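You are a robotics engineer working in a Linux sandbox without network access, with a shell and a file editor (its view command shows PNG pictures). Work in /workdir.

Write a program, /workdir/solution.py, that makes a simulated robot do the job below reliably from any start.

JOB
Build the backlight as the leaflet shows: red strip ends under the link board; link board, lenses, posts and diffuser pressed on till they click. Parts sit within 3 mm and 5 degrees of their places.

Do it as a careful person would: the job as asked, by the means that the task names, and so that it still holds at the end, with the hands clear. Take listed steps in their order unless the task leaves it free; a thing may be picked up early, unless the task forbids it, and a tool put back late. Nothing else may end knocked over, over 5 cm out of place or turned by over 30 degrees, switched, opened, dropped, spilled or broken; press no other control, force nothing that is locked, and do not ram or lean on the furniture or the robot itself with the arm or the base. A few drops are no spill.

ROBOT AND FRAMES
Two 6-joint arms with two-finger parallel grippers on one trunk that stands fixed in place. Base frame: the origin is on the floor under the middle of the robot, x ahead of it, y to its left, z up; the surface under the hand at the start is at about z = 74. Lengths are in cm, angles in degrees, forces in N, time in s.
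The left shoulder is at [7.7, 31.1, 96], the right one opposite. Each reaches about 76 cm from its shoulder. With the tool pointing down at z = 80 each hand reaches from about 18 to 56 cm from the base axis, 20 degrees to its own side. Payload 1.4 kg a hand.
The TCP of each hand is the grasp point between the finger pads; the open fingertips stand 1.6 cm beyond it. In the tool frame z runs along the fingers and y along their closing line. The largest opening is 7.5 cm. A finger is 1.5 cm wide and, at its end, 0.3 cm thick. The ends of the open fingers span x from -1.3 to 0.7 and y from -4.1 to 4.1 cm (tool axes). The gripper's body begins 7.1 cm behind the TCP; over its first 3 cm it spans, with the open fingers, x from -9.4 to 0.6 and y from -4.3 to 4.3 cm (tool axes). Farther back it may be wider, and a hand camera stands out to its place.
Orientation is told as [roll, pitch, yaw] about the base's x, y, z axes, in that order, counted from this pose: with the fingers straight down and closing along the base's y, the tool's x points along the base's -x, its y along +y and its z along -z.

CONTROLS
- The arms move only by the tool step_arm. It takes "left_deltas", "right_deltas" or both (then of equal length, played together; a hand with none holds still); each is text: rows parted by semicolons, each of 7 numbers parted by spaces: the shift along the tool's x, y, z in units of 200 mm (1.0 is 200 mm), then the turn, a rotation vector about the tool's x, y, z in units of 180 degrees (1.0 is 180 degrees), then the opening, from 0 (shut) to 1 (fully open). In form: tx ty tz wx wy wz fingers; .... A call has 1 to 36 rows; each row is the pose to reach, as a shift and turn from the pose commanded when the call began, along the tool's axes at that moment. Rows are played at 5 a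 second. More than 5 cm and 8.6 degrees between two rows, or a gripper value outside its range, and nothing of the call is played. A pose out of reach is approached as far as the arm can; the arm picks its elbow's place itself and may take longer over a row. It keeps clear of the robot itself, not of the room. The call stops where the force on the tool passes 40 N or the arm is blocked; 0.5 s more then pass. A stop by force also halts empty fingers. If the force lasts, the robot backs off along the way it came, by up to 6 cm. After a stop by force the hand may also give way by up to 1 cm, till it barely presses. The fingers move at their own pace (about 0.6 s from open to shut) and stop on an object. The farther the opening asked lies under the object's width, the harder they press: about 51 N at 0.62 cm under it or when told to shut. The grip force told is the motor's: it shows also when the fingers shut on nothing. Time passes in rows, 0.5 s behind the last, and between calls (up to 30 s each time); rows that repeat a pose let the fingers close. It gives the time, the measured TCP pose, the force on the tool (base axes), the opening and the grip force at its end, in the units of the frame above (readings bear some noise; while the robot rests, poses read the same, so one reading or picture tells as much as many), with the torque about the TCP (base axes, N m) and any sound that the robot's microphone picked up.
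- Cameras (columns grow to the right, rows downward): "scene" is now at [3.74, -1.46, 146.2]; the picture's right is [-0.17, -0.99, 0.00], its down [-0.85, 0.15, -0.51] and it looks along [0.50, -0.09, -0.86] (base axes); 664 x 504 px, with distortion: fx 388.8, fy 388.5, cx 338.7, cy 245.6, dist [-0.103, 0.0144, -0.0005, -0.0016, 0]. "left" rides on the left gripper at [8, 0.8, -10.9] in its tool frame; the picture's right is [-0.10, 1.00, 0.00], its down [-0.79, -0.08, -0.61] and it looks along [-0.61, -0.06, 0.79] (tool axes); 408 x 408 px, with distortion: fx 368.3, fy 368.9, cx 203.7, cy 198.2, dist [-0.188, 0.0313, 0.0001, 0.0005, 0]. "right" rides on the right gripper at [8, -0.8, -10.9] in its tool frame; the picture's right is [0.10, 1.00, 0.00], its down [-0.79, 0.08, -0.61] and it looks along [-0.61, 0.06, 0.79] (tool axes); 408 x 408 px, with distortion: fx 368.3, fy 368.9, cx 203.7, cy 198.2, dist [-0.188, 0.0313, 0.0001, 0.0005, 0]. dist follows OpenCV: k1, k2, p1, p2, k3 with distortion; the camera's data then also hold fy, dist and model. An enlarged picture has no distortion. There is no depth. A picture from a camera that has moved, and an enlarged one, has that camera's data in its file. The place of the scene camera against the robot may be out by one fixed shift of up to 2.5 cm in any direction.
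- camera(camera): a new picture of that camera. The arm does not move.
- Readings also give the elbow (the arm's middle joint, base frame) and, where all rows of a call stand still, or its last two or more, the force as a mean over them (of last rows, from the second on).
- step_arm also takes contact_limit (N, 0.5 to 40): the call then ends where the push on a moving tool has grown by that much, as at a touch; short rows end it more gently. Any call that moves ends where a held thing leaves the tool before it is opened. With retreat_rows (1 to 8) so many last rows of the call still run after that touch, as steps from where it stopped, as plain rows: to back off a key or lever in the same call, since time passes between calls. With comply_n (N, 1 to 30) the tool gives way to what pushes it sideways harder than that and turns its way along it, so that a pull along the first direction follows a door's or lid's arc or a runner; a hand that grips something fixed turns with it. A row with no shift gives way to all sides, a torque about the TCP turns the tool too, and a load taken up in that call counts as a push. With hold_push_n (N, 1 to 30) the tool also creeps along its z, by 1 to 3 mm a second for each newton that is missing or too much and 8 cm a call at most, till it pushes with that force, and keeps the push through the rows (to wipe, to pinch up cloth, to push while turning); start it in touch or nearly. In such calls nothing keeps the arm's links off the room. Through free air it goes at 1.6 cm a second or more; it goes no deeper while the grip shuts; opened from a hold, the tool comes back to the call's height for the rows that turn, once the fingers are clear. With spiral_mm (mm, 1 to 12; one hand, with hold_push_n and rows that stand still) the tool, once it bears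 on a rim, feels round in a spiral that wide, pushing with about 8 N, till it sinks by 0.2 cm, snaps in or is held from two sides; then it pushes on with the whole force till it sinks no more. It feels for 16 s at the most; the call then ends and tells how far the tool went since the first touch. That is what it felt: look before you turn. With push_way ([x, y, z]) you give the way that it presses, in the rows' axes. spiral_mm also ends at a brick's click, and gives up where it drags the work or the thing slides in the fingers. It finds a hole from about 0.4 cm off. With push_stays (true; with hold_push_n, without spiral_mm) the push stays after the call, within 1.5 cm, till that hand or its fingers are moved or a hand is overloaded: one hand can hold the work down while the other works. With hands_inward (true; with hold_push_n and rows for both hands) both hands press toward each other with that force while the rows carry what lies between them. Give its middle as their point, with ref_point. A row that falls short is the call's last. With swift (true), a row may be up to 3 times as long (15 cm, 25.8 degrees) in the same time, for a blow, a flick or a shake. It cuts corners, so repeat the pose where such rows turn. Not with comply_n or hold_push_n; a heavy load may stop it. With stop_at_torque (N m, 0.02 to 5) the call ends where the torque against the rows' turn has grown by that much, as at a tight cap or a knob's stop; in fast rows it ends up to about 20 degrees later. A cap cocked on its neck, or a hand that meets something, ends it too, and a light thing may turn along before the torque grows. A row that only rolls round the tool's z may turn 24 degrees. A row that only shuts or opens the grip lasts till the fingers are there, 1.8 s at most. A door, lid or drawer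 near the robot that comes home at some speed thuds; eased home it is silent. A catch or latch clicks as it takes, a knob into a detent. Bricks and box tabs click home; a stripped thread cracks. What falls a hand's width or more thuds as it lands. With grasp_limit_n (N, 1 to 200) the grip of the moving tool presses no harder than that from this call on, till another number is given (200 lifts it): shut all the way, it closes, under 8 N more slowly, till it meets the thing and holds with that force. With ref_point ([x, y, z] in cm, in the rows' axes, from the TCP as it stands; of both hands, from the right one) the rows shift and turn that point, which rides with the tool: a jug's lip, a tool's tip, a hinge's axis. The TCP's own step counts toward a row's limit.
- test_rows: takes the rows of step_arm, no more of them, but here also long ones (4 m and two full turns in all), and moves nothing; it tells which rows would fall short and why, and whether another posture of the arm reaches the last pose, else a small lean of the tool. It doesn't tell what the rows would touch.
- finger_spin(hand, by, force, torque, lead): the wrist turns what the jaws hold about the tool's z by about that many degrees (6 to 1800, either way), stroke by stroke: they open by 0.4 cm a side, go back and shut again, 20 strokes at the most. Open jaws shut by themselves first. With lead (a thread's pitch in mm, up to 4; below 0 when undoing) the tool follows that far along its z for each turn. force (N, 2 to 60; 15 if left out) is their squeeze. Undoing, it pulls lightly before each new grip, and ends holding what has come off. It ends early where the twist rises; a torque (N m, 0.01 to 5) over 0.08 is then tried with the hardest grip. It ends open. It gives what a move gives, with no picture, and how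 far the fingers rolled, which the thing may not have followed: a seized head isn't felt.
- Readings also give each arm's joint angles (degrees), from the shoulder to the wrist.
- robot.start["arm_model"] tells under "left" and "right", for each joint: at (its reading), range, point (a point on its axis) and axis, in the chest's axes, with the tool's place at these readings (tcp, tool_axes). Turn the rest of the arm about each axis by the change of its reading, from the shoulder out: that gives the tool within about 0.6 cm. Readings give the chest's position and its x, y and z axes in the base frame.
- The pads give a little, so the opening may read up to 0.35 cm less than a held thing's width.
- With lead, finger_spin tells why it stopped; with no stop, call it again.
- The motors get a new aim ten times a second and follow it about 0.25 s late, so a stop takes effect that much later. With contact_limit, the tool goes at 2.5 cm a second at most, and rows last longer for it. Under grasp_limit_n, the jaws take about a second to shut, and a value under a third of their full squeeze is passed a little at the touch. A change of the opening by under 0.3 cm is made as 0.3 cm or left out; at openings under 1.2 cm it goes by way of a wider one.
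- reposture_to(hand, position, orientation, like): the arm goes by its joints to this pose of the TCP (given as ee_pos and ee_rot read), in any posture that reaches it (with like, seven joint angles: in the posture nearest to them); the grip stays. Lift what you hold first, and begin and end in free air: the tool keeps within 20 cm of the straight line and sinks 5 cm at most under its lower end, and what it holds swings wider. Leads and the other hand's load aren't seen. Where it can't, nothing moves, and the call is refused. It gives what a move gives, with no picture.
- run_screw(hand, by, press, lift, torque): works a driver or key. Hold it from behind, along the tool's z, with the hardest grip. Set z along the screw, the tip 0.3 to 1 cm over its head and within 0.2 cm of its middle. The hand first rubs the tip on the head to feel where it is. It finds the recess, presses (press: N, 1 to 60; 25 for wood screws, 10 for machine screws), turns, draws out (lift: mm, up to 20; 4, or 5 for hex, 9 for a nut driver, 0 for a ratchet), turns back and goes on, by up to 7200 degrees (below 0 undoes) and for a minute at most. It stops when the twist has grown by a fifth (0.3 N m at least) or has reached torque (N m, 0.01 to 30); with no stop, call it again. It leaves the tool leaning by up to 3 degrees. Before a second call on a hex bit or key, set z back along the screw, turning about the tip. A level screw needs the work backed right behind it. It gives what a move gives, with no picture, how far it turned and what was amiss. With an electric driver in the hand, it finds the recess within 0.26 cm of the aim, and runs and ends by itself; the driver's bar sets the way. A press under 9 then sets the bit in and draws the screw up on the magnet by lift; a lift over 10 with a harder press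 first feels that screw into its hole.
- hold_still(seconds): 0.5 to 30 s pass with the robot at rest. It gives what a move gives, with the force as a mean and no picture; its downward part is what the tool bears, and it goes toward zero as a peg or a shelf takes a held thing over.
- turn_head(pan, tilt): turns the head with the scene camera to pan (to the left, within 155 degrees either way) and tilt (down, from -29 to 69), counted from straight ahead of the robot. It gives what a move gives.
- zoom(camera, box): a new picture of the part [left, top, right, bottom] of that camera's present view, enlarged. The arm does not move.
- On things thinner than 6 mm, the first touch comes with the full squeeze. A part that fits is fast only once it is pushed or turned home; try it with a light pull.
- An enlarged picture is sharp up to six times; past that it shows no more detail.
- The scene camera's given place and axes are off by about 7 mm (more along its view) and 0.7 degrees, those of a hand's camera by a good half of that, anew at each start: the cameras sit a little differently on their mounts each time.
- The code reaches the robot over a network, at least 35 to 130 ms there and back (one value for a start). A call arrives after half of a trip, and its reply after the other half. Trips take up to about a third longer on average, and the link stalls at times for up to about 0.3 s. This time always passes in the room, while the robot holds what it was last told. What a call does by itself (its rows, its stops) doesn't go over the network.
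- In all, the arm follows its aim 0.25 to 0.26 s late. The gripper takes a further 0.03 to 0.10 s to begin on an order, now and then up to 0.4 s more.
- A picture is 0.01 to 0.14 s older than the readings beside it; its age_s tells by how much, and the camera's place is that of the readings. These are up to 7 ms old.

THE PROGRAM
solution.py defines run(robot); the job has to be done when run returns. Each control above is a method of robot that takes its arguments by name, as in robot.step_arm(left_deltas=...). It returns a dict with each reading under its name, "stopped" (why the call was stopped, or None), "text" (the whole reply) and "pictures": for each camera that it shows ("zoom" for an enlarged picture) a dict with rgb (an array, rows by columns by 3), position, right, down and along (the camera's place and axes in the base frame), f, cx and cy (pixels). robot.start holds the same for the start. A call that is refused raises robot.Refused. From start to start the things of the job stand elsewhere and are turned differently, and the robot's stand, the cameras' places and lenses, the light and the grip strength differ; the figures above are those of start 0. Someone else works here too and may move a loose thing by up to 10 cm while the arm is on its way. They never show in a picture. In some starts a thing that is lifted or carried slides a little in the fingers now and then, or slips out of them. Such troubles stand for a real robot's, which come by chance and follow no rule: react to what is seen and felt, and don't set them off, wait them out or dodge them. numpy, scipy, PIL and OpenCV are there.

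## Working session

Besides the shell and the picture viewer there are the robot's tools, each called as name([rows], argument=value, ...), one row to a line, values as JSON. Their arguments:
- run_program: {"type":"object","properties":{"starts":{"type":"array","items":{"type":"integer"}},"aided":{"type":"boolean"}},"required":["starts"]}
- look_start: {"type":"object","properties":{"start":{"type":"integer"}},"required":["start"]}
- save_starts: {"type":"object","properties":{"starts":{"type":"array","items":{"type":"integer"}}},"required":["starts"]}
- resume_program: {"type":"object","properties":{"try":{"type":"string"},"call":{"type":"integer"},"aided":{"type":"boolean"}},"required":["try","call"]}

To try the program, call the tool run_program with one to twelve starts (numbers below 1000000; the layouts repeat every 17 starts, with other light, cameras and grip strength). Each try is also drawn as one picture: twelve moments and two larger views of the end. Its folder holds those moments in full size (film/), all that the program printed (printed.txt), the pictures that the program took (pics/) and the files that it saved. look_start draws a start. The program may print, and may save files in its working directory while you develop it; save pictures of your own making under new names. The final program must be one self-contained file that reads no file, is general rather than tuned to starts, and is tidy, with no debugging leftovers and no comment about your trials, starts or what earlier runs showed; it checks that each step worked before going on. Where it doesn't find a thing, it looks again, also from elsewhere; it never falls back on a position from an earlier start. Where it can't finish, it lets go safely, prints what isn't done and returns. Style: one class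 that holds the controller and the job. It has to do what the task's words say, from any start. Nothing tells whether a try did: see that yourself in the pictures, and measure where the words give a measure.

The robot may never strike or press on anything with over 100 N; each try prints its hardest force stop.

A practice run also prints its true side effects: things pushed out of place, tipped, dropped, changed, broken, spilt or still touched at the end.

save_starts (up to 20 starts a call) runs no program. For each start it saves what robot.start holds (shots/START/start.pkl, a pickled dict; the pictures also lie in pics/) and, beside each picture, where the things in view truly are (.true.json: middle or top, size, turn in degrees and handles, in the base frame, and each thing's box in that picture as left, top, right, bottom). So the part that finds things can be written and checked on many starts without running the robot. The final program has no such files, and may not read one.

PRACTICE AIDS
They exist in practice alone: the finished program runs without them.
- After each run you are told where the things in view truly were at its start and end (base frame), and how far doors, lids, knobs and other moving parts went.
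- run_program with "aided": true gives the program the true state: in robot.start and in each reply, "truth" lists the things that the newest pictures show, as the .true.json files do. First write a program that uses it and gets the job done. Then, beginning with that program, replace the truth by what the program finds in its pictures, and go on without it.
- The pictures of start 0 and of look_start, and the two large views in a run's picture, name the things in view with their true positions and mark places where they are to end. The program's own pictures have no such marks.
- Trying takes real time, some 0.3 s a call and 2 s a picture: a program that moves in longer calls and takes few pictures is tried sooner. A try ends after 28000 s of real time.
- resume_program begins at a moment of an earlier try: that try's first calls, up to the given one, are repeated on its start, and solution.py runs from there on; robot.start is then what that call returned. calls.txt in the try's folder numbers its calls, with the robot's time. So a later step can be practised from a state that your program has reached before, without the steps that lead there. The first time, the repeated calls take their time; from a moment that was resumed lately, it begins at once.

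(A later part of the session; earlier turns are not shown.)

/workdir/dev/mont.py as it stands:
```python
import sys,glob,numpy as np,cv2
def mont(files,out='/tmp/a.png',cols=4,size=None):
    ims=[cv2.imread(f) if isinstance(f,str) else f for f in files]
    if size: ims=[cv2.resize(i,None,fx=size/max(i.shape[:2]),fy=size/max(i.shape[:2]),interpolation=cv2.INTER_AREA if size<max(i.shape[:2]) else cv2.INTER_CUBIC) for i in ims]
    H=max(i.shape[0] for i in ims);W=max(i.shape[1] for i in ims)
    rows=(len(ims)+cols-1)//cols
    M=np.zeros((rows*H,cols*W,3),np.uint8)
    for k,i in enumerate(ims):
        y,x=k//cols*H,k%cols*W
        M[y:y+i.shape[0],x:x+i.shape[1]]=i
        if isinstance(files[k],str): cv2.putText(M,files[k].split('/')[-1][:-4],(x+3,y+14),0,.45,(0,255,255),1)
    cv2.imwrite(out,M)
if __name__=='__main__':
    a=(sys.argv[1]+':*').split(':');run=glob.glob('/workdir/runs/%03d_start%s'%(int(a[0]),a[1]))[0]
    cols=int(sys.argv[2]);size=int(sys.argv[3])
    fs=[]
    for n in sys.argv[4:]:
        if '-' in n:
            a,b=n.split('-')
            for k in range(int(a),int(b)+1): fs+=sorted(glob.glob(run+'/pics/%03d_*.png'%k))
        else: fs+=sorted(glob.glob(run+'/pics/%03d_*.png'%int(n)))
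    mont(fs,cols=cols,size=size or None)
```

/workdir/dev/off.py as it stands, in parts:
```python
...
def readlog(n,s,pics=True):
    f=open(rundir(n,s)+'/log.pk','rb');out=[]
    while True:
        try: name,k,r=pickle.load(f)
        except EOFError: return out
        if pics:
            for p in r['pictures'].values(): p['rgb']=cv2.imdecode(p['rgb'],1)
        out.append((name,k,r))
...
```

```bash
cd /workdir; cat src/p6_handle.py; cat src/p7_job.py
```

```text
    # ------------------------------------------------------------ handling

    def lift(self, arm, height=APPROACH):
        self.glide(arm, shifted(self.where(arm), height * Z))

    def come_over(self, arm, thing, hold):
        """Travels to a point over a loose part and makes sure that the part still lies there."""
        before = self.where(thing)
        self.go(arm, shifted(before @ hold, APPROACH * Z))
        picture = self.snap(arm)
        if thing in self.take_in(picture) or self.observe(picture, thing, ASTRAY, least=0.75) is not False:
            return
        self.forget(thing)
        self.rummage(arm, picture, before[:3, 3])
        self.up_to_date &= self.missing(thing.kind) <= 0
        raise RuntimeError(f"the {thing.kind} does not lie as it did")

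    def pick(self, grasp):
        arm, thing = grasp.arm, grasp.thing

        def goal(height=0.0):
            return shifted(self.where(thing) @ grasp.hold, height * Z)

        arm.opening = grasp.opening
        self.come_over(arm, thing, grasp.hold)
        if (clearance(self.heights(thing), goal(), hand_points(grasp.opening, grasp.width)) < -0.3
                or joint_margin(self.true_joints(arm, goal())) < 0.3):
            raise RuntimeError(f"the {thing.kind} needs another grasp")
        self.setbacks.append(goal())
        for height in (1.5, 0.6):
            self.glide(arm, goal(height))
            self.take_in(self.snap(arm, goal()[:3, 3]))
        for _ in range(4):
            miss = twist_to(goal(), self.where(arm))
            if miss[2] < -0.1:
                self.glide(arm, goal(), 0.5, free=False)
            elif norm(miss[:2]) > 0.2 and not grasp.thin:
                self.trim(arm, goal()[:3, 3], miss[:3], 0)
        self.log("at grasp", twist_to(goal(), self.where(arm)))
        if grasp.thin:
            self.push(arm, 3)
        offset = twist_to(inverse(self.where(arm)) @ goal(), np.eye(4))
        self.up_to_date, was_up_to_date = False, self.up_to_date
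        width = self.grip(arm, 0)
        self.log("width", width, offset)
        if not -0.36 < width - grasp.width < 0.15:
            raise RuntimeError(f"the fingers missed the {thing.kind}")
        # The pads centre the part and turn it square; in their own plane it stays as it lay.
        held = nudged(np.eye(4), offset * (1, 0, 1, 0, 1, 0)) @ inverse(grasp.hold)
        self.reattach(thing, arm, self.where(arm) @ held, [0.1, 0.05, 0.1, 1.5, 1.5, 1])
        arm.grasp, self.up_to_date = grasp, was_up_to_date
        self.lift(arm)
        self.check_hold(arm, self.snap(arm, None if SHAPES[thing.kind].radius > 6 else self.where(arm)[:3, 3]))
        self.setbacks.pop()

    def check_hold(self, arm, picture):
        """Sees how the held part sits in the fingers, for it may have slid."""
        grasp = arm.grasp
        if self.reply[arm.hand + "_width"] < grasp.width - 0.5:
            raise RuntimeError(f"the {grasp.thing.kind} has left the fingers")
        fits = [self.compare(picture, grasp.thing, doubt) for doubt in (CREPT, SLID)]
        fits = [fit for fit in fits if fit and fit.count >= 24 and fit.share > 0.5]
        if fits:
            self.absorb(max(fits, key=lambda fit: fit.share - 0.06 * (fit is not fits[0])))
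        self.log("hold", [(round(fit.share, 2), fit.count, round(fit.surprise)) for fit in fits],
                 twist_to(grasp.thing.local @ grasp.hold, np.eye(4)))
        grasp.hold = inverse(grasp.thing.local)
        return bool(fits)

    def let_go(self, arm, gap):
        self.grip(arm, self.reply[arm.hand + "_width"] + gap)
        arm.grasp = None

    def put_down(self, arm, plan):
        """Sets the held part down on the way to its seat."""
        thing, carried = arm.grasp.thing, plan.tool @ arm.grasp.thing.local

        def goal(height):
            return shifted(carried @ inverse(thing.local), height * Z)

        self.go(arm, goal(APPROACH))
        picture = self.snap(arm)
        self.check_hold(arm, picture)
        self.take_in(picture, thing)
        if angle(goal(0)[:3, 2], plan.tool[:3, 2]) > 5:
            raise RuntimeError(f"the {thing.kind} has turned in the fingers")
        self.glide(arm, goal(0.6))
        self.glide(arm, goal(0), 0.5, free=False)
        self.push(arm, 2.5, rows=2)
        self.push(arm, 0, rows=1)
        miss = twist_to(self.where(thing), carried)
        self.log("put", miss)
        self.let_go(arm, 0.9)
        self.reattach(thing, None, nudged(plan.rest, miss * (1, 1, 0, 0, 0, 1)), [0.2, 0.2, 0.03, 0.7, 0.7, 4])
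        self.tie(thing, arm)
        self.lift(arm)
        self.come_over(arm, thing, inverse(self.where(thing)) @ shifted(self.where(arm), -APPROACH * Z))

    def drag(self, plan):
        """Slides a part with the closed fingertips, resting lightly on it or just behind it."""
        arm, thing = plan.arm, plan.thing
        arm.opening = 0.0
        self.come_over(arm, thing, plan.hold)
        self.glide(arm, shifted(self.where(thing) @ plan.hold, Z))
        self.take_in(self.snap(arm, self.where(thing)[:3, 3]))
        start = self.where(thing) @ plan.hold
        self.setbacks.append(start)
        self.forget(thing)
        self.up_to_date = False
        self.glide(arm, start, 0.5, free=False)
        self.push(arm, 2)
        load = self.loaded(arm, 2)
        path = [self.motor_joints(arm, shifted(start, length * plan.way)) + load for length in np.linspace(1, DRAG + 1, 6)]
        self.play(arm, self.rows_along(arm, path, 0.15))
        self.lift(arm)

    def press(self, arm):
        """Presses down, harder and harder, till something clicks. Tells whether it did."""
        before = self.clicks
        for force in (8, 14, 21, 27, 32):
            self.push(arm, force)
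            self.log("push", force, self.reply[arm.hand + "_ft_force"], self.clicks - before)
            if self.clicks > before or norm(self.reply[arm.hand + "_ft_force"]) > 34:
                break
        self.push(arm, 0.5, rows=2)
        return self.clicks > before

    def look_at_seat(self, arm, near):
        """Sees the held part and the pan in one picture, and makes sure that the pan has not been moved."""
        thing = arm.grasp.thing
        point = carry(self.where(arm), 1.5 * Z) if near and SHAPES[thing.kind].radius < 6 else None
        picture = self.snap(arm, point, 110)
        self.check_hold(arm, picture)
        fits = [self.compare(picture, node) for node in self.things() if self.pan in (node, node.parent)]
        fits = [fit for fit in fits if fit and fit.count >= 24]
        self.log("seat", [(fit.node.kind, round(fit.share, 2), fit.count, round(fit.surprise)) for fit in fits])
        if not near and fits and sum(fit.share * fit.count for fit in fits) < 0.5 * sum(fit.count for fit in fits):
            self.up_to_date = False
            raise RuntimeError("the pan is not where it was")
        for fit in fits:
            self.observe(picture, fit.node, least=0.52)
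        if thing.kind == "diffuser":
            self.observe(self.view_of_pan(), thing, least=0.55)

    def view_of_pan(self):
        """An enlarged picture of the pan from the scene camera."""
        lens = prepare(self.robot.start["pictures"]["scene"])
        pixel = project(lens, carry(inverse(self.where(self.head)), self.where(self.pan)[:3, 3] + 3 * Z))
        box_ = [*(pixel - (125, 95)).astype(int).tolist(), *(pixel + (125, 95)).astype(int).tolist()]
        picture = prepare(self.call("zoom", camera="scene", box=box_)["pictures"]["zoom"])
        picture.camera, picture.turned = self.head, np.eye(4)
        return picture

    def line_up(self, arm, place):
        """Brings the held part right over its place, by looking and trimming."""
        thing = arm.grasp.thing
        lever = 0 if thing.kind in ROUND else np.radians(0.7 * SHAPES[thing.kind].radius)
        for attempt in range(6):
            self.look_at_seat(arm, near=True)
            miss = twist_to(place(), self.where(thing))
            self.log("miss", miss)
            if abs(miss[2]) > 0.33 or norm(miss[:2]) > 0.5 or norm(miss[3:5]) > (1 if lever > 0.1 else 3):
                if miss[2] > -0.33:
                    self.lift(arm, 1.2)
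                self.glide(arm, place() @ inverse(thing.local))
            elif norm(miss[:2]) + lever * abs(miss[5]) > 0.06 + 0.015 * attempt:
                self.trim(arm, self.where(thing)[:3, 3], miss[:3], miss[5] * (lever > 0))
            else:
                return

    def install(self, arm, seat, turn):
        """Takes the held part to its seat, presses it home and lets go."""
        thing = arm.grasp.thing
        hover = 1.3 if seat.kind == "diffuser" else 0.8

        def place(height=hover):
            return shifted(self.where(self.pan) @ seat.local @ turn, height * Z)

        self.go(arm, place(APPROACH) @ inverse(thing.local))
        self.look_at_seat(arm, near=False)
        tool = place(0) @ inverse(thing.local)
        if (clearance(self.heights(), tool, hand_points(arm.grasp.width)) < -0.3
                or joint_margin(self.true_joints(arm, tool)) < 0.3):
            raise RuntimeError(f"the {thing.kind} has turned in the fingers")
        self.setbacks.append(tool)
        self.glide(arm, place(hover + 0.9) @ inverse(thing.local))
        self.look_at_seat(arm, near=True)
        self.glide(arm, place() @ inverse(thing.local))
        self.line_up(arm, place)
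        before = self.clicks
        self.glide(arm, shifted(self.where(arm), (twist_to(place(0), self.where(thing))[2] - 0.1) * Z), 0.4, free=False)
        self.log("down", twist_to(self.where(thing), place(0)))
        self.look_at_seat(arm, near=True)
        self.log("seen down", twist_to(self.where(thing), place(0)))
        if self.clicks == before and norm(twist_to(self.where(thing), place(0))[:2]) > 0.25:
            raise RuntimeError(f"the {thing.kind} came down beside its place")
        if seat.kind in ("strip", "diffuser"):
            self.push(arm, 5)
            self.log("pushed", twist_to(self.where(thing), place(0)))
            if twist_to(self.where(thing), place(0))[2] > 0.28 + 0.3 * (seat.kind == "diffuser"):
                raise RuntimeError(f"the {thing.kind} does not go down")
            self.push(arm, 0.5, rows=2)
        elif self.clicks == before and not self.press(arm):
            raise RuntimeError(f"the {thing.kind} did not click")
        self.let_go(arm, 0.6)
        self.reattach(thing, self.pan, place(0), 0.02)
        self.loosen(self.pan, (0.03, 0.03, 0, 0, 0, 0.1))
        seat.thing = thing
        self.setbacks.pop()
        self.lift(arm)
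        if seat.kind == "strip":
            self.check_seat(seat, self.snap(arm))

    def check_seat(self, seat, picture):
        """Measures how a part that does not click lies; one that is not down on its place counts as loose again."""
        thing = seat.thing
        home = thing.local
        self.take_in(picture, thing)
        seen = self.observe(picture, thing, (0.2, 0.2, 0.2, 2, 1, 1), least=0.55)
        ends = SHAPES[thing.kind].corners
        apart = norm(carry(thing.local, ends) - carry(home, ends)).max()
        self.log("check", seen, apart, twist_to(thing.local, home))
        if seen is False or apart > (0.3 if seat.kind == "strip" else 0.6):
            seat.thing, self.up_to_date = None, bool(seen) and self.up_to_date
            self.reattach(thing, None, self.where(thing), [0.1, 0.1, 0.1, 1, 1, 1])
            raise RuntimeError(f"the {thing.kind} is not down on its place")
        self.reattach(thing, self.pan, self.where(self.pan) @ home, [0.04, 0.04, 0.03, 0.3, 0.1, 0.2])

    def press_on(self, spot):
        """Presses with closed fingertips on a spot, given in the pan's frame. Tells whether something clicked."""
        point, options = carry(self.where(self.pan), spot), []
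        for arm, lean, roll in itertools.product(self.arms.values(), range(-10, 31, 5), range(-90, 91, 30)):
            axes = spin(heading(point - shoulder(arm.hand)) * Z) @ spin(-lean * Y) @ spin(roll * Z) @ DOWN
            tool = pose(point - FINGER_TIP * axes[:, 2], axes)
            options.append(Record(cost=self.visit_costs(arm, tool[None])[0] + abs(lean) / 10, arm=arm, tool=tool))
        best = min(options, key=lambda option: option.cost)
        if not np.isfinite(best.cost):
            return False
        best.arm.opening = 0.0
        self.go(best.arm, shifted(best.tool, 2 * Z))
        self.grip(best.arm, 0, rows=2)
        self.glide(best.arm, best.tool, 0.4, free=False)
        clicked = self.press(best.arm)
        self.lift(best.arm, 3)
        return clicked

    # ------------------------------------------------------------ the job

    def get_bearings(self):
        """Finds the things, and learns how arms and cameras truly stand."""
        self.call("turn_head", pan=0, tilt=58)
        self.survey()
        for _ in range(3):
            seen = [self.calibrate(arm) for arm in self.arms.values()]
            if not self.survey() and all(seen):
                return
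            for arm in self.arms.values():
                self.loosen(arm, JOINT_ERROR_SPREAD.ravel())
                self.loosen(arm.parent, BASE_SPREAD)

    def recover(self):
        """After a mishap: frees the hands from the work, and notes a part that has been lost."""
        for arm in self.arms.values():
            width = self.reply[arm.hand + "_width"]
            if arm.grasp and width < arm.grasp.width - 0.5:
                self.forget(arm.grasp.thing)
                arm.grasp, self.up_to_date = None, False
            if not arm.grasp and arm.opening < width + 0.3:
                self.grip(arm, width + 0.8)
            low = carry(self.where(arm), self.bulk(arm))[:, 2].min()
            if low < TABLE + 4.2:
                self.lift(arm, TABLE + 4.8 - low)

    def advance(self, seat):
        """Does the next thing that brings a part nearer to a seat."""
        if not self.up_to_date:
            self.survey()
        arm = self.holder()
        if arm:
            grasp = arm.grasp
            grasp.heights = self.heights()
            cost, turn = self.seat_plan(grasp, seat)
            plan = self.best_rest(grasp, seat) if cost > DETOUR else None
            self.log("holding", cost, plan and (plan.cost, plan.total, plan.flips, plan.rest[:3, 3]))
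            if plan and plan.total + DETOUR / 2 < cost:
                return self.put_down(arm, plan)
            if not np.isfinite(cost):
                raise RuntimeError(f"there is no place for the {seat.kind}")
            return self.install(arm, seat, turn)
        if not self.loose(seat.kind):
            self.survey()
            self.search(seat.kind)
        grasp = self.best_grasp([grasp for thing in self.loose(seat.kind) for grasp in self.picks(thing, self.where(thing))], seat)
        if grasp:
            self.log("pick", seat.kind, grasp.arm.hand, self.where(grasp.thing)[:3, 3], grasp.effort, grasp.total, grasp.width,
                     grasp.hold[:3, 3], angle((self.where(grasp.thing) @ grasp.hold)[:3, 2], -Z), grasp.thin)
            return self.pick(grasp)
        plans = [plan for thing in self.loose(seat.kind) for plan in self.drag_plans(thing)]
        if not plans:
            self.up_to_date = False
            raise RuntimeError(f"no {seat.kind} can be reached")
        return self.drag(min(plans, key=lambda plan: plan.cost))

    def fill(self, seat):
        self.setbacks, mishaps = [], 0
        for _ in range(30):
            try:
                self.advance(seat)
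            except RuntimeError as mishap:
                self.note(mishap)
                mishaps += 1
                self.recover()
            if seat.thing:
                return
            if mishaps > 9:
                break
        raise RuntimeError(f"gave up on the {seat.kind}")

    def close_cover(self):
        seat = self.seats[-1]
        self.park(self.arms["right"])
        self.park(self.arms["left"])
        self.check_seat(seat, self.view_of_pan())
        for spot in COVER_SPOTS:
            if self.press_on(spot):
                return
        raise RuntimeError("the diffuser did not click")

    def build(self):
        try:
            self.get_bearings()
            for seat in self.seats:
                self.fill(seat)
            self.close_cover()
            self.note("done")
        except RuntimeError as trouble:
            self.note(trouble)
        for arm in self.arms.values():
            self.park(arm)


def run(robot):
    Backlight(robot).build()
```

```bash
cd /workdir; cat dev/devlib.py dev/devhead.py dev/mk.sh dev/story.py dev/lg.sh dev/pv.py dev/rp.py dev/off.py dev/ed.py; ls; ls runs* | head -30
```

```text
import pickle,time,traceback,zlib
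np.set_printoptions(precision=2,suppress=True,linewidth=200)
NAMES={'backlight pan':'pan','light strip':'strip','frosted lens':'lens','support post':'post','link board':'board','framed diffuser':'diffuser'}
class Tap:
    def __init__(s,robot):
        s._r=robot;s.start=robot.start;s.Refused=robot.Refused;s.n=0;s.f=open('log.pk','wb');s.truth=[];s.dump(('start',{},robot.start))
    def dump(s,e):
        name,k,r=e;r=dict(r);r['pictures']={c:{**p,'rgb':cv2.imencode('.png',np.ascontiguousarray(p['rgb']))[1]} for c,p in r.get('pictures',{}).items()}
        pickle.dump((name,k,r),s.f);s.f.flush()
    def __getattr__(s,name):
        def call(**k):
            r=getattr(s._r,name)(**k);s.n+=1;s.dump((name,k,r))
            if r.get('pictures'):
                T=r.get('truth',[]);s.truth=T['things'] if isinstance(T,dict) else T
            return r
        return call
LOG=open('dev.txt','w',buffering=1) if not os.environ.get('OFFLINE') else None
def say(*a): print(*a,file=LOG)
def true_pose(t):
    k=NAMES[t['name']];return pose(t['centre'],spin((t['yaw']+(180 if k=='post' and t['tilt']>45 else 0))*Z)@spin((90 if t['tilt']>60 else 0)*Y))@pose((0,0,-t['size'][2]/2))
def fmt(x):
    if isinstance(x,(float,np.floating)): return '%.2f'%x
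    if isinstance(x,(tuple,list)): return '('+' '.join(fmt(y) for y in x)+')'
    if isinstance(x,np.ndarray): return '['+' '.join('%.2f'%y for y in x.ravel())+']'
    return str(x)
class TimeUp(Exception): pass
class Dev(Backlight):
    limit=1300;stop_after=None
    def log(s,*a):
        if a[0] not in('guess','blot','peak') or s.robot.n>12: say(s.robot.n,'%.0f'%s.reply['time_s'],*map(fmt,a))
    def note(s,t): s.log('NOTE',str(t))
    def call(s,c,**k):
        if s.reply['time_s']>s.limit: raise TimeUp()
        r=Backlight.call(s,c,**k)
        if r.get('heard'): s.log('HEARD',r['heard'])
        return r
    def tru(s,thing):
        """true and estimated middle, in the pan's frame"""
        T=[t for t in s.robot.truth if NAMES.get(t['name'])==thing.kind];P=[t for t in s.robot.truth if 'pan' in t['name']]
        if P: s.tp=true_pose(P[0])
        if not T or not hasattr(s,'tp') or not s.pan: return ''
        c=SHAPES[thing.kind].corners;m=carry(s.tp@inverse(s.where(s.pan))@s.where(thing),(c.min(0)+c.max(0))/2)
        t=min(T,key=lambda t:norm(m-t['centre']))
        return 'err %s tilt %.0f/%d'%(fmt(m-t['centre']),angle(s.where(thing)[:3,2],Z),t['tilt'])
    def check_hold(s,arm,pic):
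        r=Backlight.check_hold(s,arm,pic);s.log('  true',s.tru(arm.grasp.thing));return r
    def survey(s):
        r=Backlight.survey(s);s.log('SURVEY moved',r,{k:s.missing(k) for k in COUNT if s.missing(k)});return r
    def observe(s,picture,node,doubt=0,least=0.62,**finger):
        s.last=None;r=Backlight.observe(s,picture,node,doubt,least,**finger);f=s.last
        if r is False or (r and f.surprise>12 and least>0): s.log('   obs',r,node.kind,node.number,s.where(node)[:3,3],f.share,f.count,'s%.0f'%f.surprise)
        return r
    def compare(s,*a,**k): s.last=Backlight.compare(s,*a,**k);return s.last
    def grip(s,arm,o,rows=4):
        if o==0 and getattr(s,'target',None) is not None and s.target in s.nodes: s.log('  target',s.tru(s.target))
        return Backlight.grip(s,arm,o,rows)
    def pick(s,g): s.target=g.thing;Backlight.pick(s,g);s.target=None
    def drag(s,p): s.log('DRAG',p.thing.kind,p.arm.hand,s.where(p.thing)[:3,3],p.way,p.cost);Backlight.drag(s,p)
    def press_on(s,spot): s.log('PRESS',spot);r=Backlight.press_on(s,spot);s.view_of_pan();s.log('  true',[(t['centre'],t['tilt']) for t in s.robot.truth if t['name'] in('framed diffuser','backlight pan')]);return r
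    def fill(s,seat):
        s.log('==== SEAT',sum(x.thing is not None for x in s.seats),seat.kind);Backlight.fill(s,seat)
def run(robot):
    d=Dev(Tap(robot))
    try: d.build()
    except TimeUp: d.log('TIME UP')
    except Exception: say(traceback.format_exc());print(traceback.format_exc()[-300:])
    print('filled',sum(x.thing is not None for x in d.seats),'t',d.reply['time_s'])
import os
os.environ.setdefault('OPENBLAS_NUM_THREADS','1')
#!/bin/bash
cd /workdir; cat dev/devhead.py src/p[0-9]*.py dev/devlib.py "${@/#/dev/}" > solution.py; python3 -m py_compile solution.py
import sys,re,glob
for a in sys.argv[1:]:
    r,ss=a.split(':')
    for s in ss.split(','):
        o=[]
        for l in open(glob.glob('/workdir/runs/%03d_start%s/dev.txt'%(int(r),s))[0]):
            w=l.split()
            if len(w)<3 or not w[0].isdigit(): o.append('!'+l.strip()[:80]);continue
            n,t,k=w[:3]
            if k=='====': o.append('\n %s%s@%s/%ss'%(w[5][0].upper(),w[4],n,t))
            elif k=='pick': o.append('%s'%w[4][0].upper())
            elif k=='put': o.append('v')
            elif k=='NOTE': o.append('<%s:%s>'%(n,' '.join(w[3:]).replace('the ','')[:38]))
            elif k=='DRAG': o.append('DRAG%s'%n)
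            elif k=='SURVEY': o.append('sv'+('M' if w[4]=='True' else '')+''.join(w[5:]).replace('{}','').replace("'",''))
            elif k=='HEARD': o.append('*' if w[3]=='snap' else '(%s %s)'%(n,' '.join(w[3:])))
            elif k=='push': o.append('p'+w[3])
            elif k in('PRESS','TIME'): o.append(k)
        x=' '.join(o);x=re.sub(r'p(\d+) (?=p\d|\* p\d)','',x);x=re.sub(r'\n (\S+) (\S) \* (p\d+) (?=\n)',r' \1\2\3',x)
        print('==',s,x)
#!/bin/bash
# lg.sh run start from to [exclude regex]
awk -v a=$3 -v b=$4 '$1>=a && $1<=b' /workdir/runs/$(printf %03d $1)_start$2/dev.txt | grep -v -E "${5:-zzzz}" | sed -E 's/ +/ /g; s/0\.([0-9])/.\1/g' | cut -c1-${6:-150}
from off import *
def pics(run,s,ns):
    L=readlog(run,s,False);return [cv2.imdecode(list(L[n][2]['pictures'].values())[-1]['rgb'],1)[...,::-1] for n in ns]
if __name__=='__main__':
    ims=[]
    for a in sys.argv[3:]:
        r,s,n=a.split(':');ims+=pics(int(r),s,[int(x) for x in n.split(',')])
    mont([np.ascontiguousarray(i) for i in ims],cols=int(sys.argv[1]),size=int(sys.argv[2]))
"""replay of a recorded run with the code it was run with (or with the present src: cur=True)"""
import os,sys,glob,pickle
os.environ['OFFLINE']='1';os.environ['OPENBLAS_NUM_THREADS']='1'
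import numpy as np,cv2
from mont import mont
class End(Exception): pass
class Player:
    Refused=KeyError
    def __init__(s,path,upto=10**9): s.f=open(path+'/log.pk','rb');s.n=0;s.truth=[];s.upto=upto;s.start=s.next()[2];s.off=0
    def next(s):
        try: name,k,r=pickle.load(s.f)
        except EOFError: raise End()
        for p in r['pictures'].values(): p['rgb']=cv2.imdecode(p['rgb'],1)
        return name,k,r
    def __getattr__(s,name):
        def call(**k):
            if s.n>=s.upto: raise End()
            n,kk,r=s.next();s.n+=1
            if n!=name: print('DIVERGED at',s.n,n,name);raise End()
            if r.get('pictures'):
                T=r.get('truth',[]);s.truth=T['things'] if isinstance(T,dict) else T
            return r
        return call
def module(run,s,cur=False):
    path=glob.glob('/workdir/runs/%03d_start%s'%(run,s))[0]
    src=''.join(open(f).read() for f in sorted(glob.glob('/workdir/src/p[0-9]*.py'))+['/workdir/dev/devlib.py']) if cur else open(path+'/solution.py').read()
    import types;M=types.ModuleType('M');f='/tmp/rp_%d.py'%os.getpid();open(f,'w').write(src);exec(compile(src,f,'exec'),M.__dict__);M.path=path;M.say=lambda *a:None
    return M
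def play(M,cls,upto=10**9):
    d=cls(Player(M.path,upto))
    try: d.build()
    except (End,M.TimeUp): pass
    except ValueError as e: print('ValueError',e)
    return d
import os,glob,sys
os.environ['OFFLINE']='1';os.environ['OPENBLAS_NUM_THREADS']='1'
_f='/tmp/all_%d.py'%os.getuid();_s=''.join(open(f).read() for f in sorted(glob.glob('/workdir/src/p[0-9]*.py'))+['/workdir/dev/devlib.py']);open(_f,'w').write(_s);exec(compile(_s,_f,'exec'))
from mont import mont
def rundir(n,s): return glob.glob('/workdir/runs/%03d_start%s'%(n,s))[0]
def readlog(n,s,pics=True):
    f=open(rundir(n,s)+'/log.pk','rb');out=[]
    while True:
        try: name,k,r=pickle.load(f)
        except EOFError: return out
        if pics:
            for p in r['pictures'].values(): p['rgb']=cv2.imdecode(p['rgb'],1)
        out.append((name,k,r))
def truth(r):
    T=r.get('truth',[]);return T['things'] if isinstance(T,dict) else T
def rtool(r,h): return pose(r[h+'_ee_pos'],Rotation.from_euler('xyz',r[h+'_ee_rot'],degrees=True).as_matrix()@DOWN)
def draw(pic,fits,k=2):
    im=cv2.resize(np.clip(pic.rgb,0,255).astype(np.uint8)[...,::-1],None,fx=k,fy=k,interpolation=cv2.INTER_CUBIC)
    for f in fits:
        if f is None: continue
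        for (u,v),g in zip(f.line.pixels,f.found):
            cv2.circle(im,(int((u+.5)*k*16-8),int((v+.5)*k*16-8)),12,(0,255,0) if g>.5 else (0,0,255),-1,cv2.LINE_AA,4)
    return im
import sys
class Ed:
    def __init__(s,p): s.p='/workdir/src/'+[f for f in __import__('os').listdir('/workdir/src') if f.startswith(p)][0];s.s=open(s.p).read()
    def rep(s,a,b,n=1):
        assert s.s.count(a)==n,(s.s.count(a),a)
        s.s=s.s.replace(a,b);return s
    def between(s,a,b,new):
        i=s.s.index(a);j=s.s.index(b,i) if b else len(s.s);s.s=s.s[:i]+new+s.s[j:];return s
    def __enter__(s): return s
    def __exit__(s,t,*a):
        if t is None: open(s.p,'w').write(s.s)
__pycache__
dev
pics
runs
shots
solution.py
src
start0
002_start0
003_start0
004_start0
005_start0
006_start0
007_start1
007_start12
007_start16
007_start2
007_start7
007_start8
008_start1
008_start12
008_start16
008_start7
008_start8
009_start0
009_start10
009_start13
009_start15
009_start3
009_start5
009_start9
010_start0
010_start13
010_start15
011_start5
012_start0
012_start11
012_start14
```

```bash
cd /workdir/dev; python3 story.py 13:0,5,7,13,16; cat > q1.py <<'E'
from off import *
import sys
for s in (0,5,7,13,16):
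    L=readlog(13,s,False)
    for n,(name,k,r) in enumerate(L):
        if r.get('stopped'):
            print(s,n,name,r['stopped'],r.get('heard'))
            h='left' if 'left_deltas' in k else 'right'
            for m in (n-2,n-1,n,n+1):
                rr=L[m][2];print('   ',m,L[m][0],rr.get(h+'_ee_pos'),rr.get(h+'_ee_rot'),rr.get(h+'_ft_force'),rr.get(h+'_joint angles'),rr.get('time_s'))
            print(k[h+'_deltas'][:600]);print(r['text'][:300])
E
python3 q1.py
```

```text
== 0 svM sv 
 S0@28/49s L 
 S1@51/80s L <78:strip came down beside its place> v R 
 B2@117/162s DRAG117 sv L <146:pan is not where it was> svM p14 <171:left arm stopped: stopped in row 8 (le> v R * p14  L3@217/294sRp8 L4@244/322sRp8
 L5@269/354s R <280:right arm stopped: stopped in row 13 (> sv{lens:1} R * p8 
 L6@323/418s L <335:left arm stopped: stopped in row 6 (le> sv{lens:1} R <356:fingers missed lens> sv{lens:2,post:-1} L v R * p8 
 L7@422/550s L v R * p14 
 L8@474/622s L v R * p8 
 L9@522/687s sv{lens:2,post:-1} <598:no lens can be reached> sv{lens:2,post:-1} sv{lens:2,post:-1} <682:no lens can be reached> sv{lens:2,post:-1} sv{lens:2,post:-1} R <707:lens does not lie as it did> sv{lens:2,post:-1} sv{lens:2,post:-1} <783:no lens can be reached> sv{lens:2,post:-1} sv{lens:2,post:-1} TIME
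== 5 svM sv 
 S0@29/52s L 
 S1@54/86s L v L  B2@104/149sLp27 L3@138/190sRp8 L4@161/223sRp8 L5@195/258sRp8
 L6@221/288s R <223:lens needs another grasp> R * p8  L7@256/327sLp8
 L8@281/359s L <301:lens came down beside its place> * p8 
 L9@315/402s L <340:lens came down beside its place> * p8  L10@354/452sRp8
 P11@383/491s L <396:post has turned in fingers> v L * p21 
 P12@447/580s L <458:fingers missed post> sv L <478:fingers missed post> sv L <499:fingers missed post> sv L <520:fingers missed post> sv L <541:fingers missed post> sv L <562:fingers missed post> sv L <583:fingers missed post> sv L <604:fingers missed post> sv L <625:fingers missed post> sv L <648:fingers missed post> <650:gave up on post>
== 7 svM sv 
 S0@29/51s R 
 S1@59/88s L v R  B2@109/156sLp21 L3@139/196sRp8
 L4@167/233s R <190:lens came down beside its place> <212:lens came down beside its place> v R * p14 
 L5@252/325s R <277:lens came down beside its place> <289:lens came down beside its place> * p14  L6@306/384sRp14 L7@335/418sLp8 L8@362/452sLp14
 L9@389/486s L <410:lens came down beside its place> <431:lens came down beside its place> v R * p14 
 L10@466/580s L p8 * <492:left arm stopped: stopped in row 8 (le> (493 pop) <508:lens came down beside its place> v R (529 pop) <533:pan is not where it was> svM{lens:-2} <554:lens came down beside its place> p32 <572:lens did not click> v R <615:lens came down beside its place> (618 pop) <636:lens came down beside its place> v R p32 <687:lens did not click> p32 <707:lens did not click> v R <743:lens came down beside its place> <745:gave up on lens>
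== 13 svM svM{lens:-1} sv{lens:-1} 
 S0@49/86s R 
 S1@72/121s R  B2@98/157sRp27 L3@126/196sRp8 L4@148/223sRp8 L5@174/254sRp8 L6@196/281sRp8
 L7@227/318s R <250:lens came down beside its place> <268:lens came down beside its place> <281:lens came down beside its place> * p14 
 L8@296/397s L v R <338:lens came down beside its place> * p8 
 L9@352/478s L v R * p8 
 L10@402/546s L v R v R v R v R v R v R v R v R v R v R v R v R v R v R v <694:gave up on lens>
== 16 svM{strip:1} sv{strip:1} 
 S0@29/49s L v R 
 S1@73/112s sv{strip:1} L <112:there is no place for strip> <113:there is no place for strip> <114:there is no place for strip> <115:there is no place for strip> <116:there is no place for strip> <117:there is no place for strip> <118:there is no place for strip> <119:there is no place for strip> <120:there is no place for strip> <121:there is no place for strip> <122:gave up on strip>
0 171 step_arm stopped in row 8 (left hand): the arm was blocked; the commanded pose is now the measured one None
    169 step_arm [27.43, -19.48, 77.47] [-4.7, -33.9, -88.9] [-1.2, 2.9, 9.7] [62.7, 53.8, 0.0, 77.1, 20.0, 71.3, -22.8] 231.7
    170 step_arm [27.31, -19.29, 77.15] [-4.7, -33.3, -88.9] [-1.4, 3.2, 16.1] [62.8, 54.1, 0.0, 77.0, 20.3, 71.6, -22.9] 233.9
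    171 step_arm [27.3, -19.66, 77.51] [-5.3, -34.4, -88.7] [-0.6, 1.4, 5.9] [62.7, 53.8, 0.0, 77.0, 19.6, 70.7, -22.5] 236.6
    172 step_arm [27.24, -19.1, 80.06] [-5.5, -32.6, -88.2] [0.0, 0.9, -1.0] [62.6, 51.3, 0.0, 74.8, 26.2, 71.4, -22.6] 238.1
0.025866 -0.005485 0.011720 0.001260 0.004894 -0.001410 0.000000;0.077686 -0.016815 0.034024 0.003781 0.014694 -0.004194 0.000000;0.151838 -0.033803 0.063261 0.007384 0.028716 -0.008089 0.000000;0.203769 -0.046230 0.081889 0.009908 0.038547 -0.010759 0.000000;0.229727 -0.052602 0.090635 0.011172 0.043467 -0.012076 0.000000;0.229727 -0.052602 0.090635 0.011172 0.043467 -0.012076 0.000000;0.229727 -0.052602 0.090635 0.011172 0.043467 -0.012076 0.000000;0.229727 -0.052602 0.090635 0.011172 0.043467 -0.012076 0.000000
time_s: 236.6
left_ee_pos: [27.3, -19.66, 77.51]
left_ee_rot: [-5.3, -34.4, -88.7]
left_ft_force: [-0.6, 1.4, 5.9]
left_mean force: [-1.61, 5.25, 24.74]
left_moment: [-0.07, -0.03, -0.05]
left_width: 1.5
left_gripper_force: 50.9
left_joint angles: [62.7, 53.8, 0.0, 77.0, 19.6, 70.7, -22.5]
left_elbo
0 280 step_arm stopped in row 13 (right hand): the held thing left the tool; the commanded pose is now the measured one None
    278 step_arm [61.74, -8.48, 80.64] [1.2, -32.1, 33.6] [1.5, 0.4, 0.2] [19.6, 65.7, 0.0, 46.0, 37.2, 81.4, -12.0] 366.0
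    279 zoom None None None None None
    280 step_arm [41.48, -21.27, 81.53] [0.3, -29.8, 20.9] [2.4, 1.0, 0.3] [12.7, 16.7, 0.0, 128.5, 5.2, 85.6, -7.2] 369.3
    281 step_arm [41.46, -21.22, 81.5] [0.4, -29.8, 21.0] [0.0, -0.2, 0.1] [12.7, 16.8, 0.0, 128.5, 5.2, 85.6, -7.2] 370.9
0.007673 -0.006427 -0.003378 -0.001190 0.006556 0.002434 0.000000;0.047007 -0.021138 -0.028489 0.001523 0.007575 0.006323 0.000000;0.114169 -0.038756 -0.071433 0.005665 0.008732 0.012032 0.000000;0.193122 -0.051393 -0.121794 0.009902 0.009922 0.017886 0.000000;0.283290 -0.058356 -0.179237 0.014203 0.011136 0.023841 0.000000;0.383975 -0.059141 -0.243709 0.018557 0.012373 0.029884 0.000000;0.494747 -0.053326 -0.314294 0.022951 0.013624 0.035994 0.000000;0.614678 -0.040569 -0.391475 0.027391 0.014893 0.042179 0.000000;0.743521 -0.020622 -0.473782 0.031871 0.016173 0.048430 0.000000;0.880238 0.006
time_s: 369.3
left_ee_pos: [25.05, 42.28, 100.63]
left_ee_rot: [-2.9, 1.9, 1.1]
left_ft_force: [0.9, -0.8, 0.3]
left_moment: [0.0, -0.04, 0.02]
left_width: 2.39
left_gripper_force: 0.1
left_joint angles: [-28.9, 1.4, 0.0, 97.6, 84.0, 88.3, -27.8]
left_elbow: [8.3, 31.3, 122.41]
right_ee_pos: [41.48,
0 335 step_arm stopped in row 6 (left hand): the held thing left the tool; the commanded pose is now the measured one None
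    333 step_arm [38.11, 31.17, 80.4] [-1.3, 3.7, 20.4] [-0.4, -0.1, -0.8] [-5.3, 33.6, 0.0, 103.6, 46.1, 87.8, 15.1] 440.7
    334 zoom None None None None None
    335 step_arm [42.34, 15.05, 82.31] [-2.4, 3.1, -9.7] [-2.2, 0.3, -0.1] [20.0, 45.8, 0.0, 77.4, 59.5, 87.1, 10.3] 442.8
    336 step_arm [42.37, 14.98, 82.31] [-2.4, 3.0, -9.8] [0.2, 0.5, -0.2] [20.1, 45.7, 0.0, 77.5, 59.3, 87.1, 10.3] 444.6
0.004693 -0.011001 -0.028484 -0.000482 0.005485 0.002304 0.000000;-0.011472 -0.132007 -0.027027 -0.001412 0.006252 0.028580 0.000000;-0.014600 -0.311173 -0.023947 -0.002752 0.007396 0.066116 0.000000;0.006827 -0.494641 -0.019969 -0.004110 0.008601 0.103649 0.000000;0.053477 -0.678813 -0.015157 -0.005488 0.009866 0.141179 0.000000;0.124086 -0.857062 -0.009703 -0.006866 0.011170 0.178084 0.000000;0.216458 -1.025206 -0.003781 -0.008238 0.012503 0.214162 0.000000;0.328492 -1.180915 0.002466 -0.009608 0.013866 0.249490 0.000000;0.458080 -1.322351 0.008897 -0.010983 0.015260 0.284166 0.000000;0.6030
time_s: 442.8
left_ee_pos: [42.34, 15.05, 82.31]
left_ee_rot: [-2.4, 3.1, -9.7]
left_ft_force: [-2.2, 0.3, -0.1]
left_moment: [0.02, 0.0, 0.03]
left_width: 0.0
left_gripper_force: 39.8
left_joint angles: [20.0, 45.8, 0.0, 77.4, 59.5, 87.1, 10.3]
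left_elbow: [25.69, 22.9, 114.39]
right_ee_pos: [17.43
7 492 step_arm stopped in row 8 (left hand): the arm was blocked (hand on something outside); the commanded pose is now the measured one snap
    490 zoom None None None None None
    491 step_arm [44.41, -20.0, 76.21] [-1.5, -41.2, -38.7] [0.5, 1.1, 10.8] [53.9, 69.8, 0.0, 52.2, 17.6, 98.5, 11.5] 613.6
    492 step_arm [44.65, -20.16, 76.41] [-1.4, -41.4, -38.4] [1.2, 0.1, 0.5] [53.9, 70.4, 0.0, 50.5, 18.4, 98.8, 11.7] 616.3
    493 step_arm [44.1, -19.7, 78.89] [-1.1, -39.2, -38.7] [-0.7, 0.0, -0.7] [53.9, 68.0, 0.0, 48.4, 25.2, 98.5, 11.9] 617.9
0.032507 0.005110 0.011128 -0.000878 0.005590 0.000730 0.000000;0.097611 0.015512 0.031932 -0.002628 0.016774 0.002172 0.000000;0.190725 0.030764 0.058297 -0.005117 0.032759 0.004190 0.000000;0.255895 0.041696 0.074413 -0.006851 0.043953 0.005574 0.000000;0.288455 0.047235 0.081751 -0.007716 0.049551 0.006256 0.000000;0.288455 0.047235 0.081751 -0.007716 0.049551 0.006256 0.000000;0.288455 0.047235 0.081751 -0.007716 0.049551 0.006256 0.000000;0.288455 0.047235 0.081751 -0.007716 0.049551 0.006256 0.000000
time_s: 616.3
left_ee_pos: [44.65, -20.16, 76.41]
left_ee_rot: [-1.4, -41.4, -38.4]
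left_ft_force: [1.2, 0.1, 0.5]
left_mean force: [-2.86, 4.51, 18.19]
left_moment: [-0.07, 0.0, 0.0]
left_width: 1.66
left_gripper_force: 54.3
left_joint angles: [53.9, 70.4, 0.0, 50.5, 18.4, 98.8, 11.7]
left_elbow: [
```

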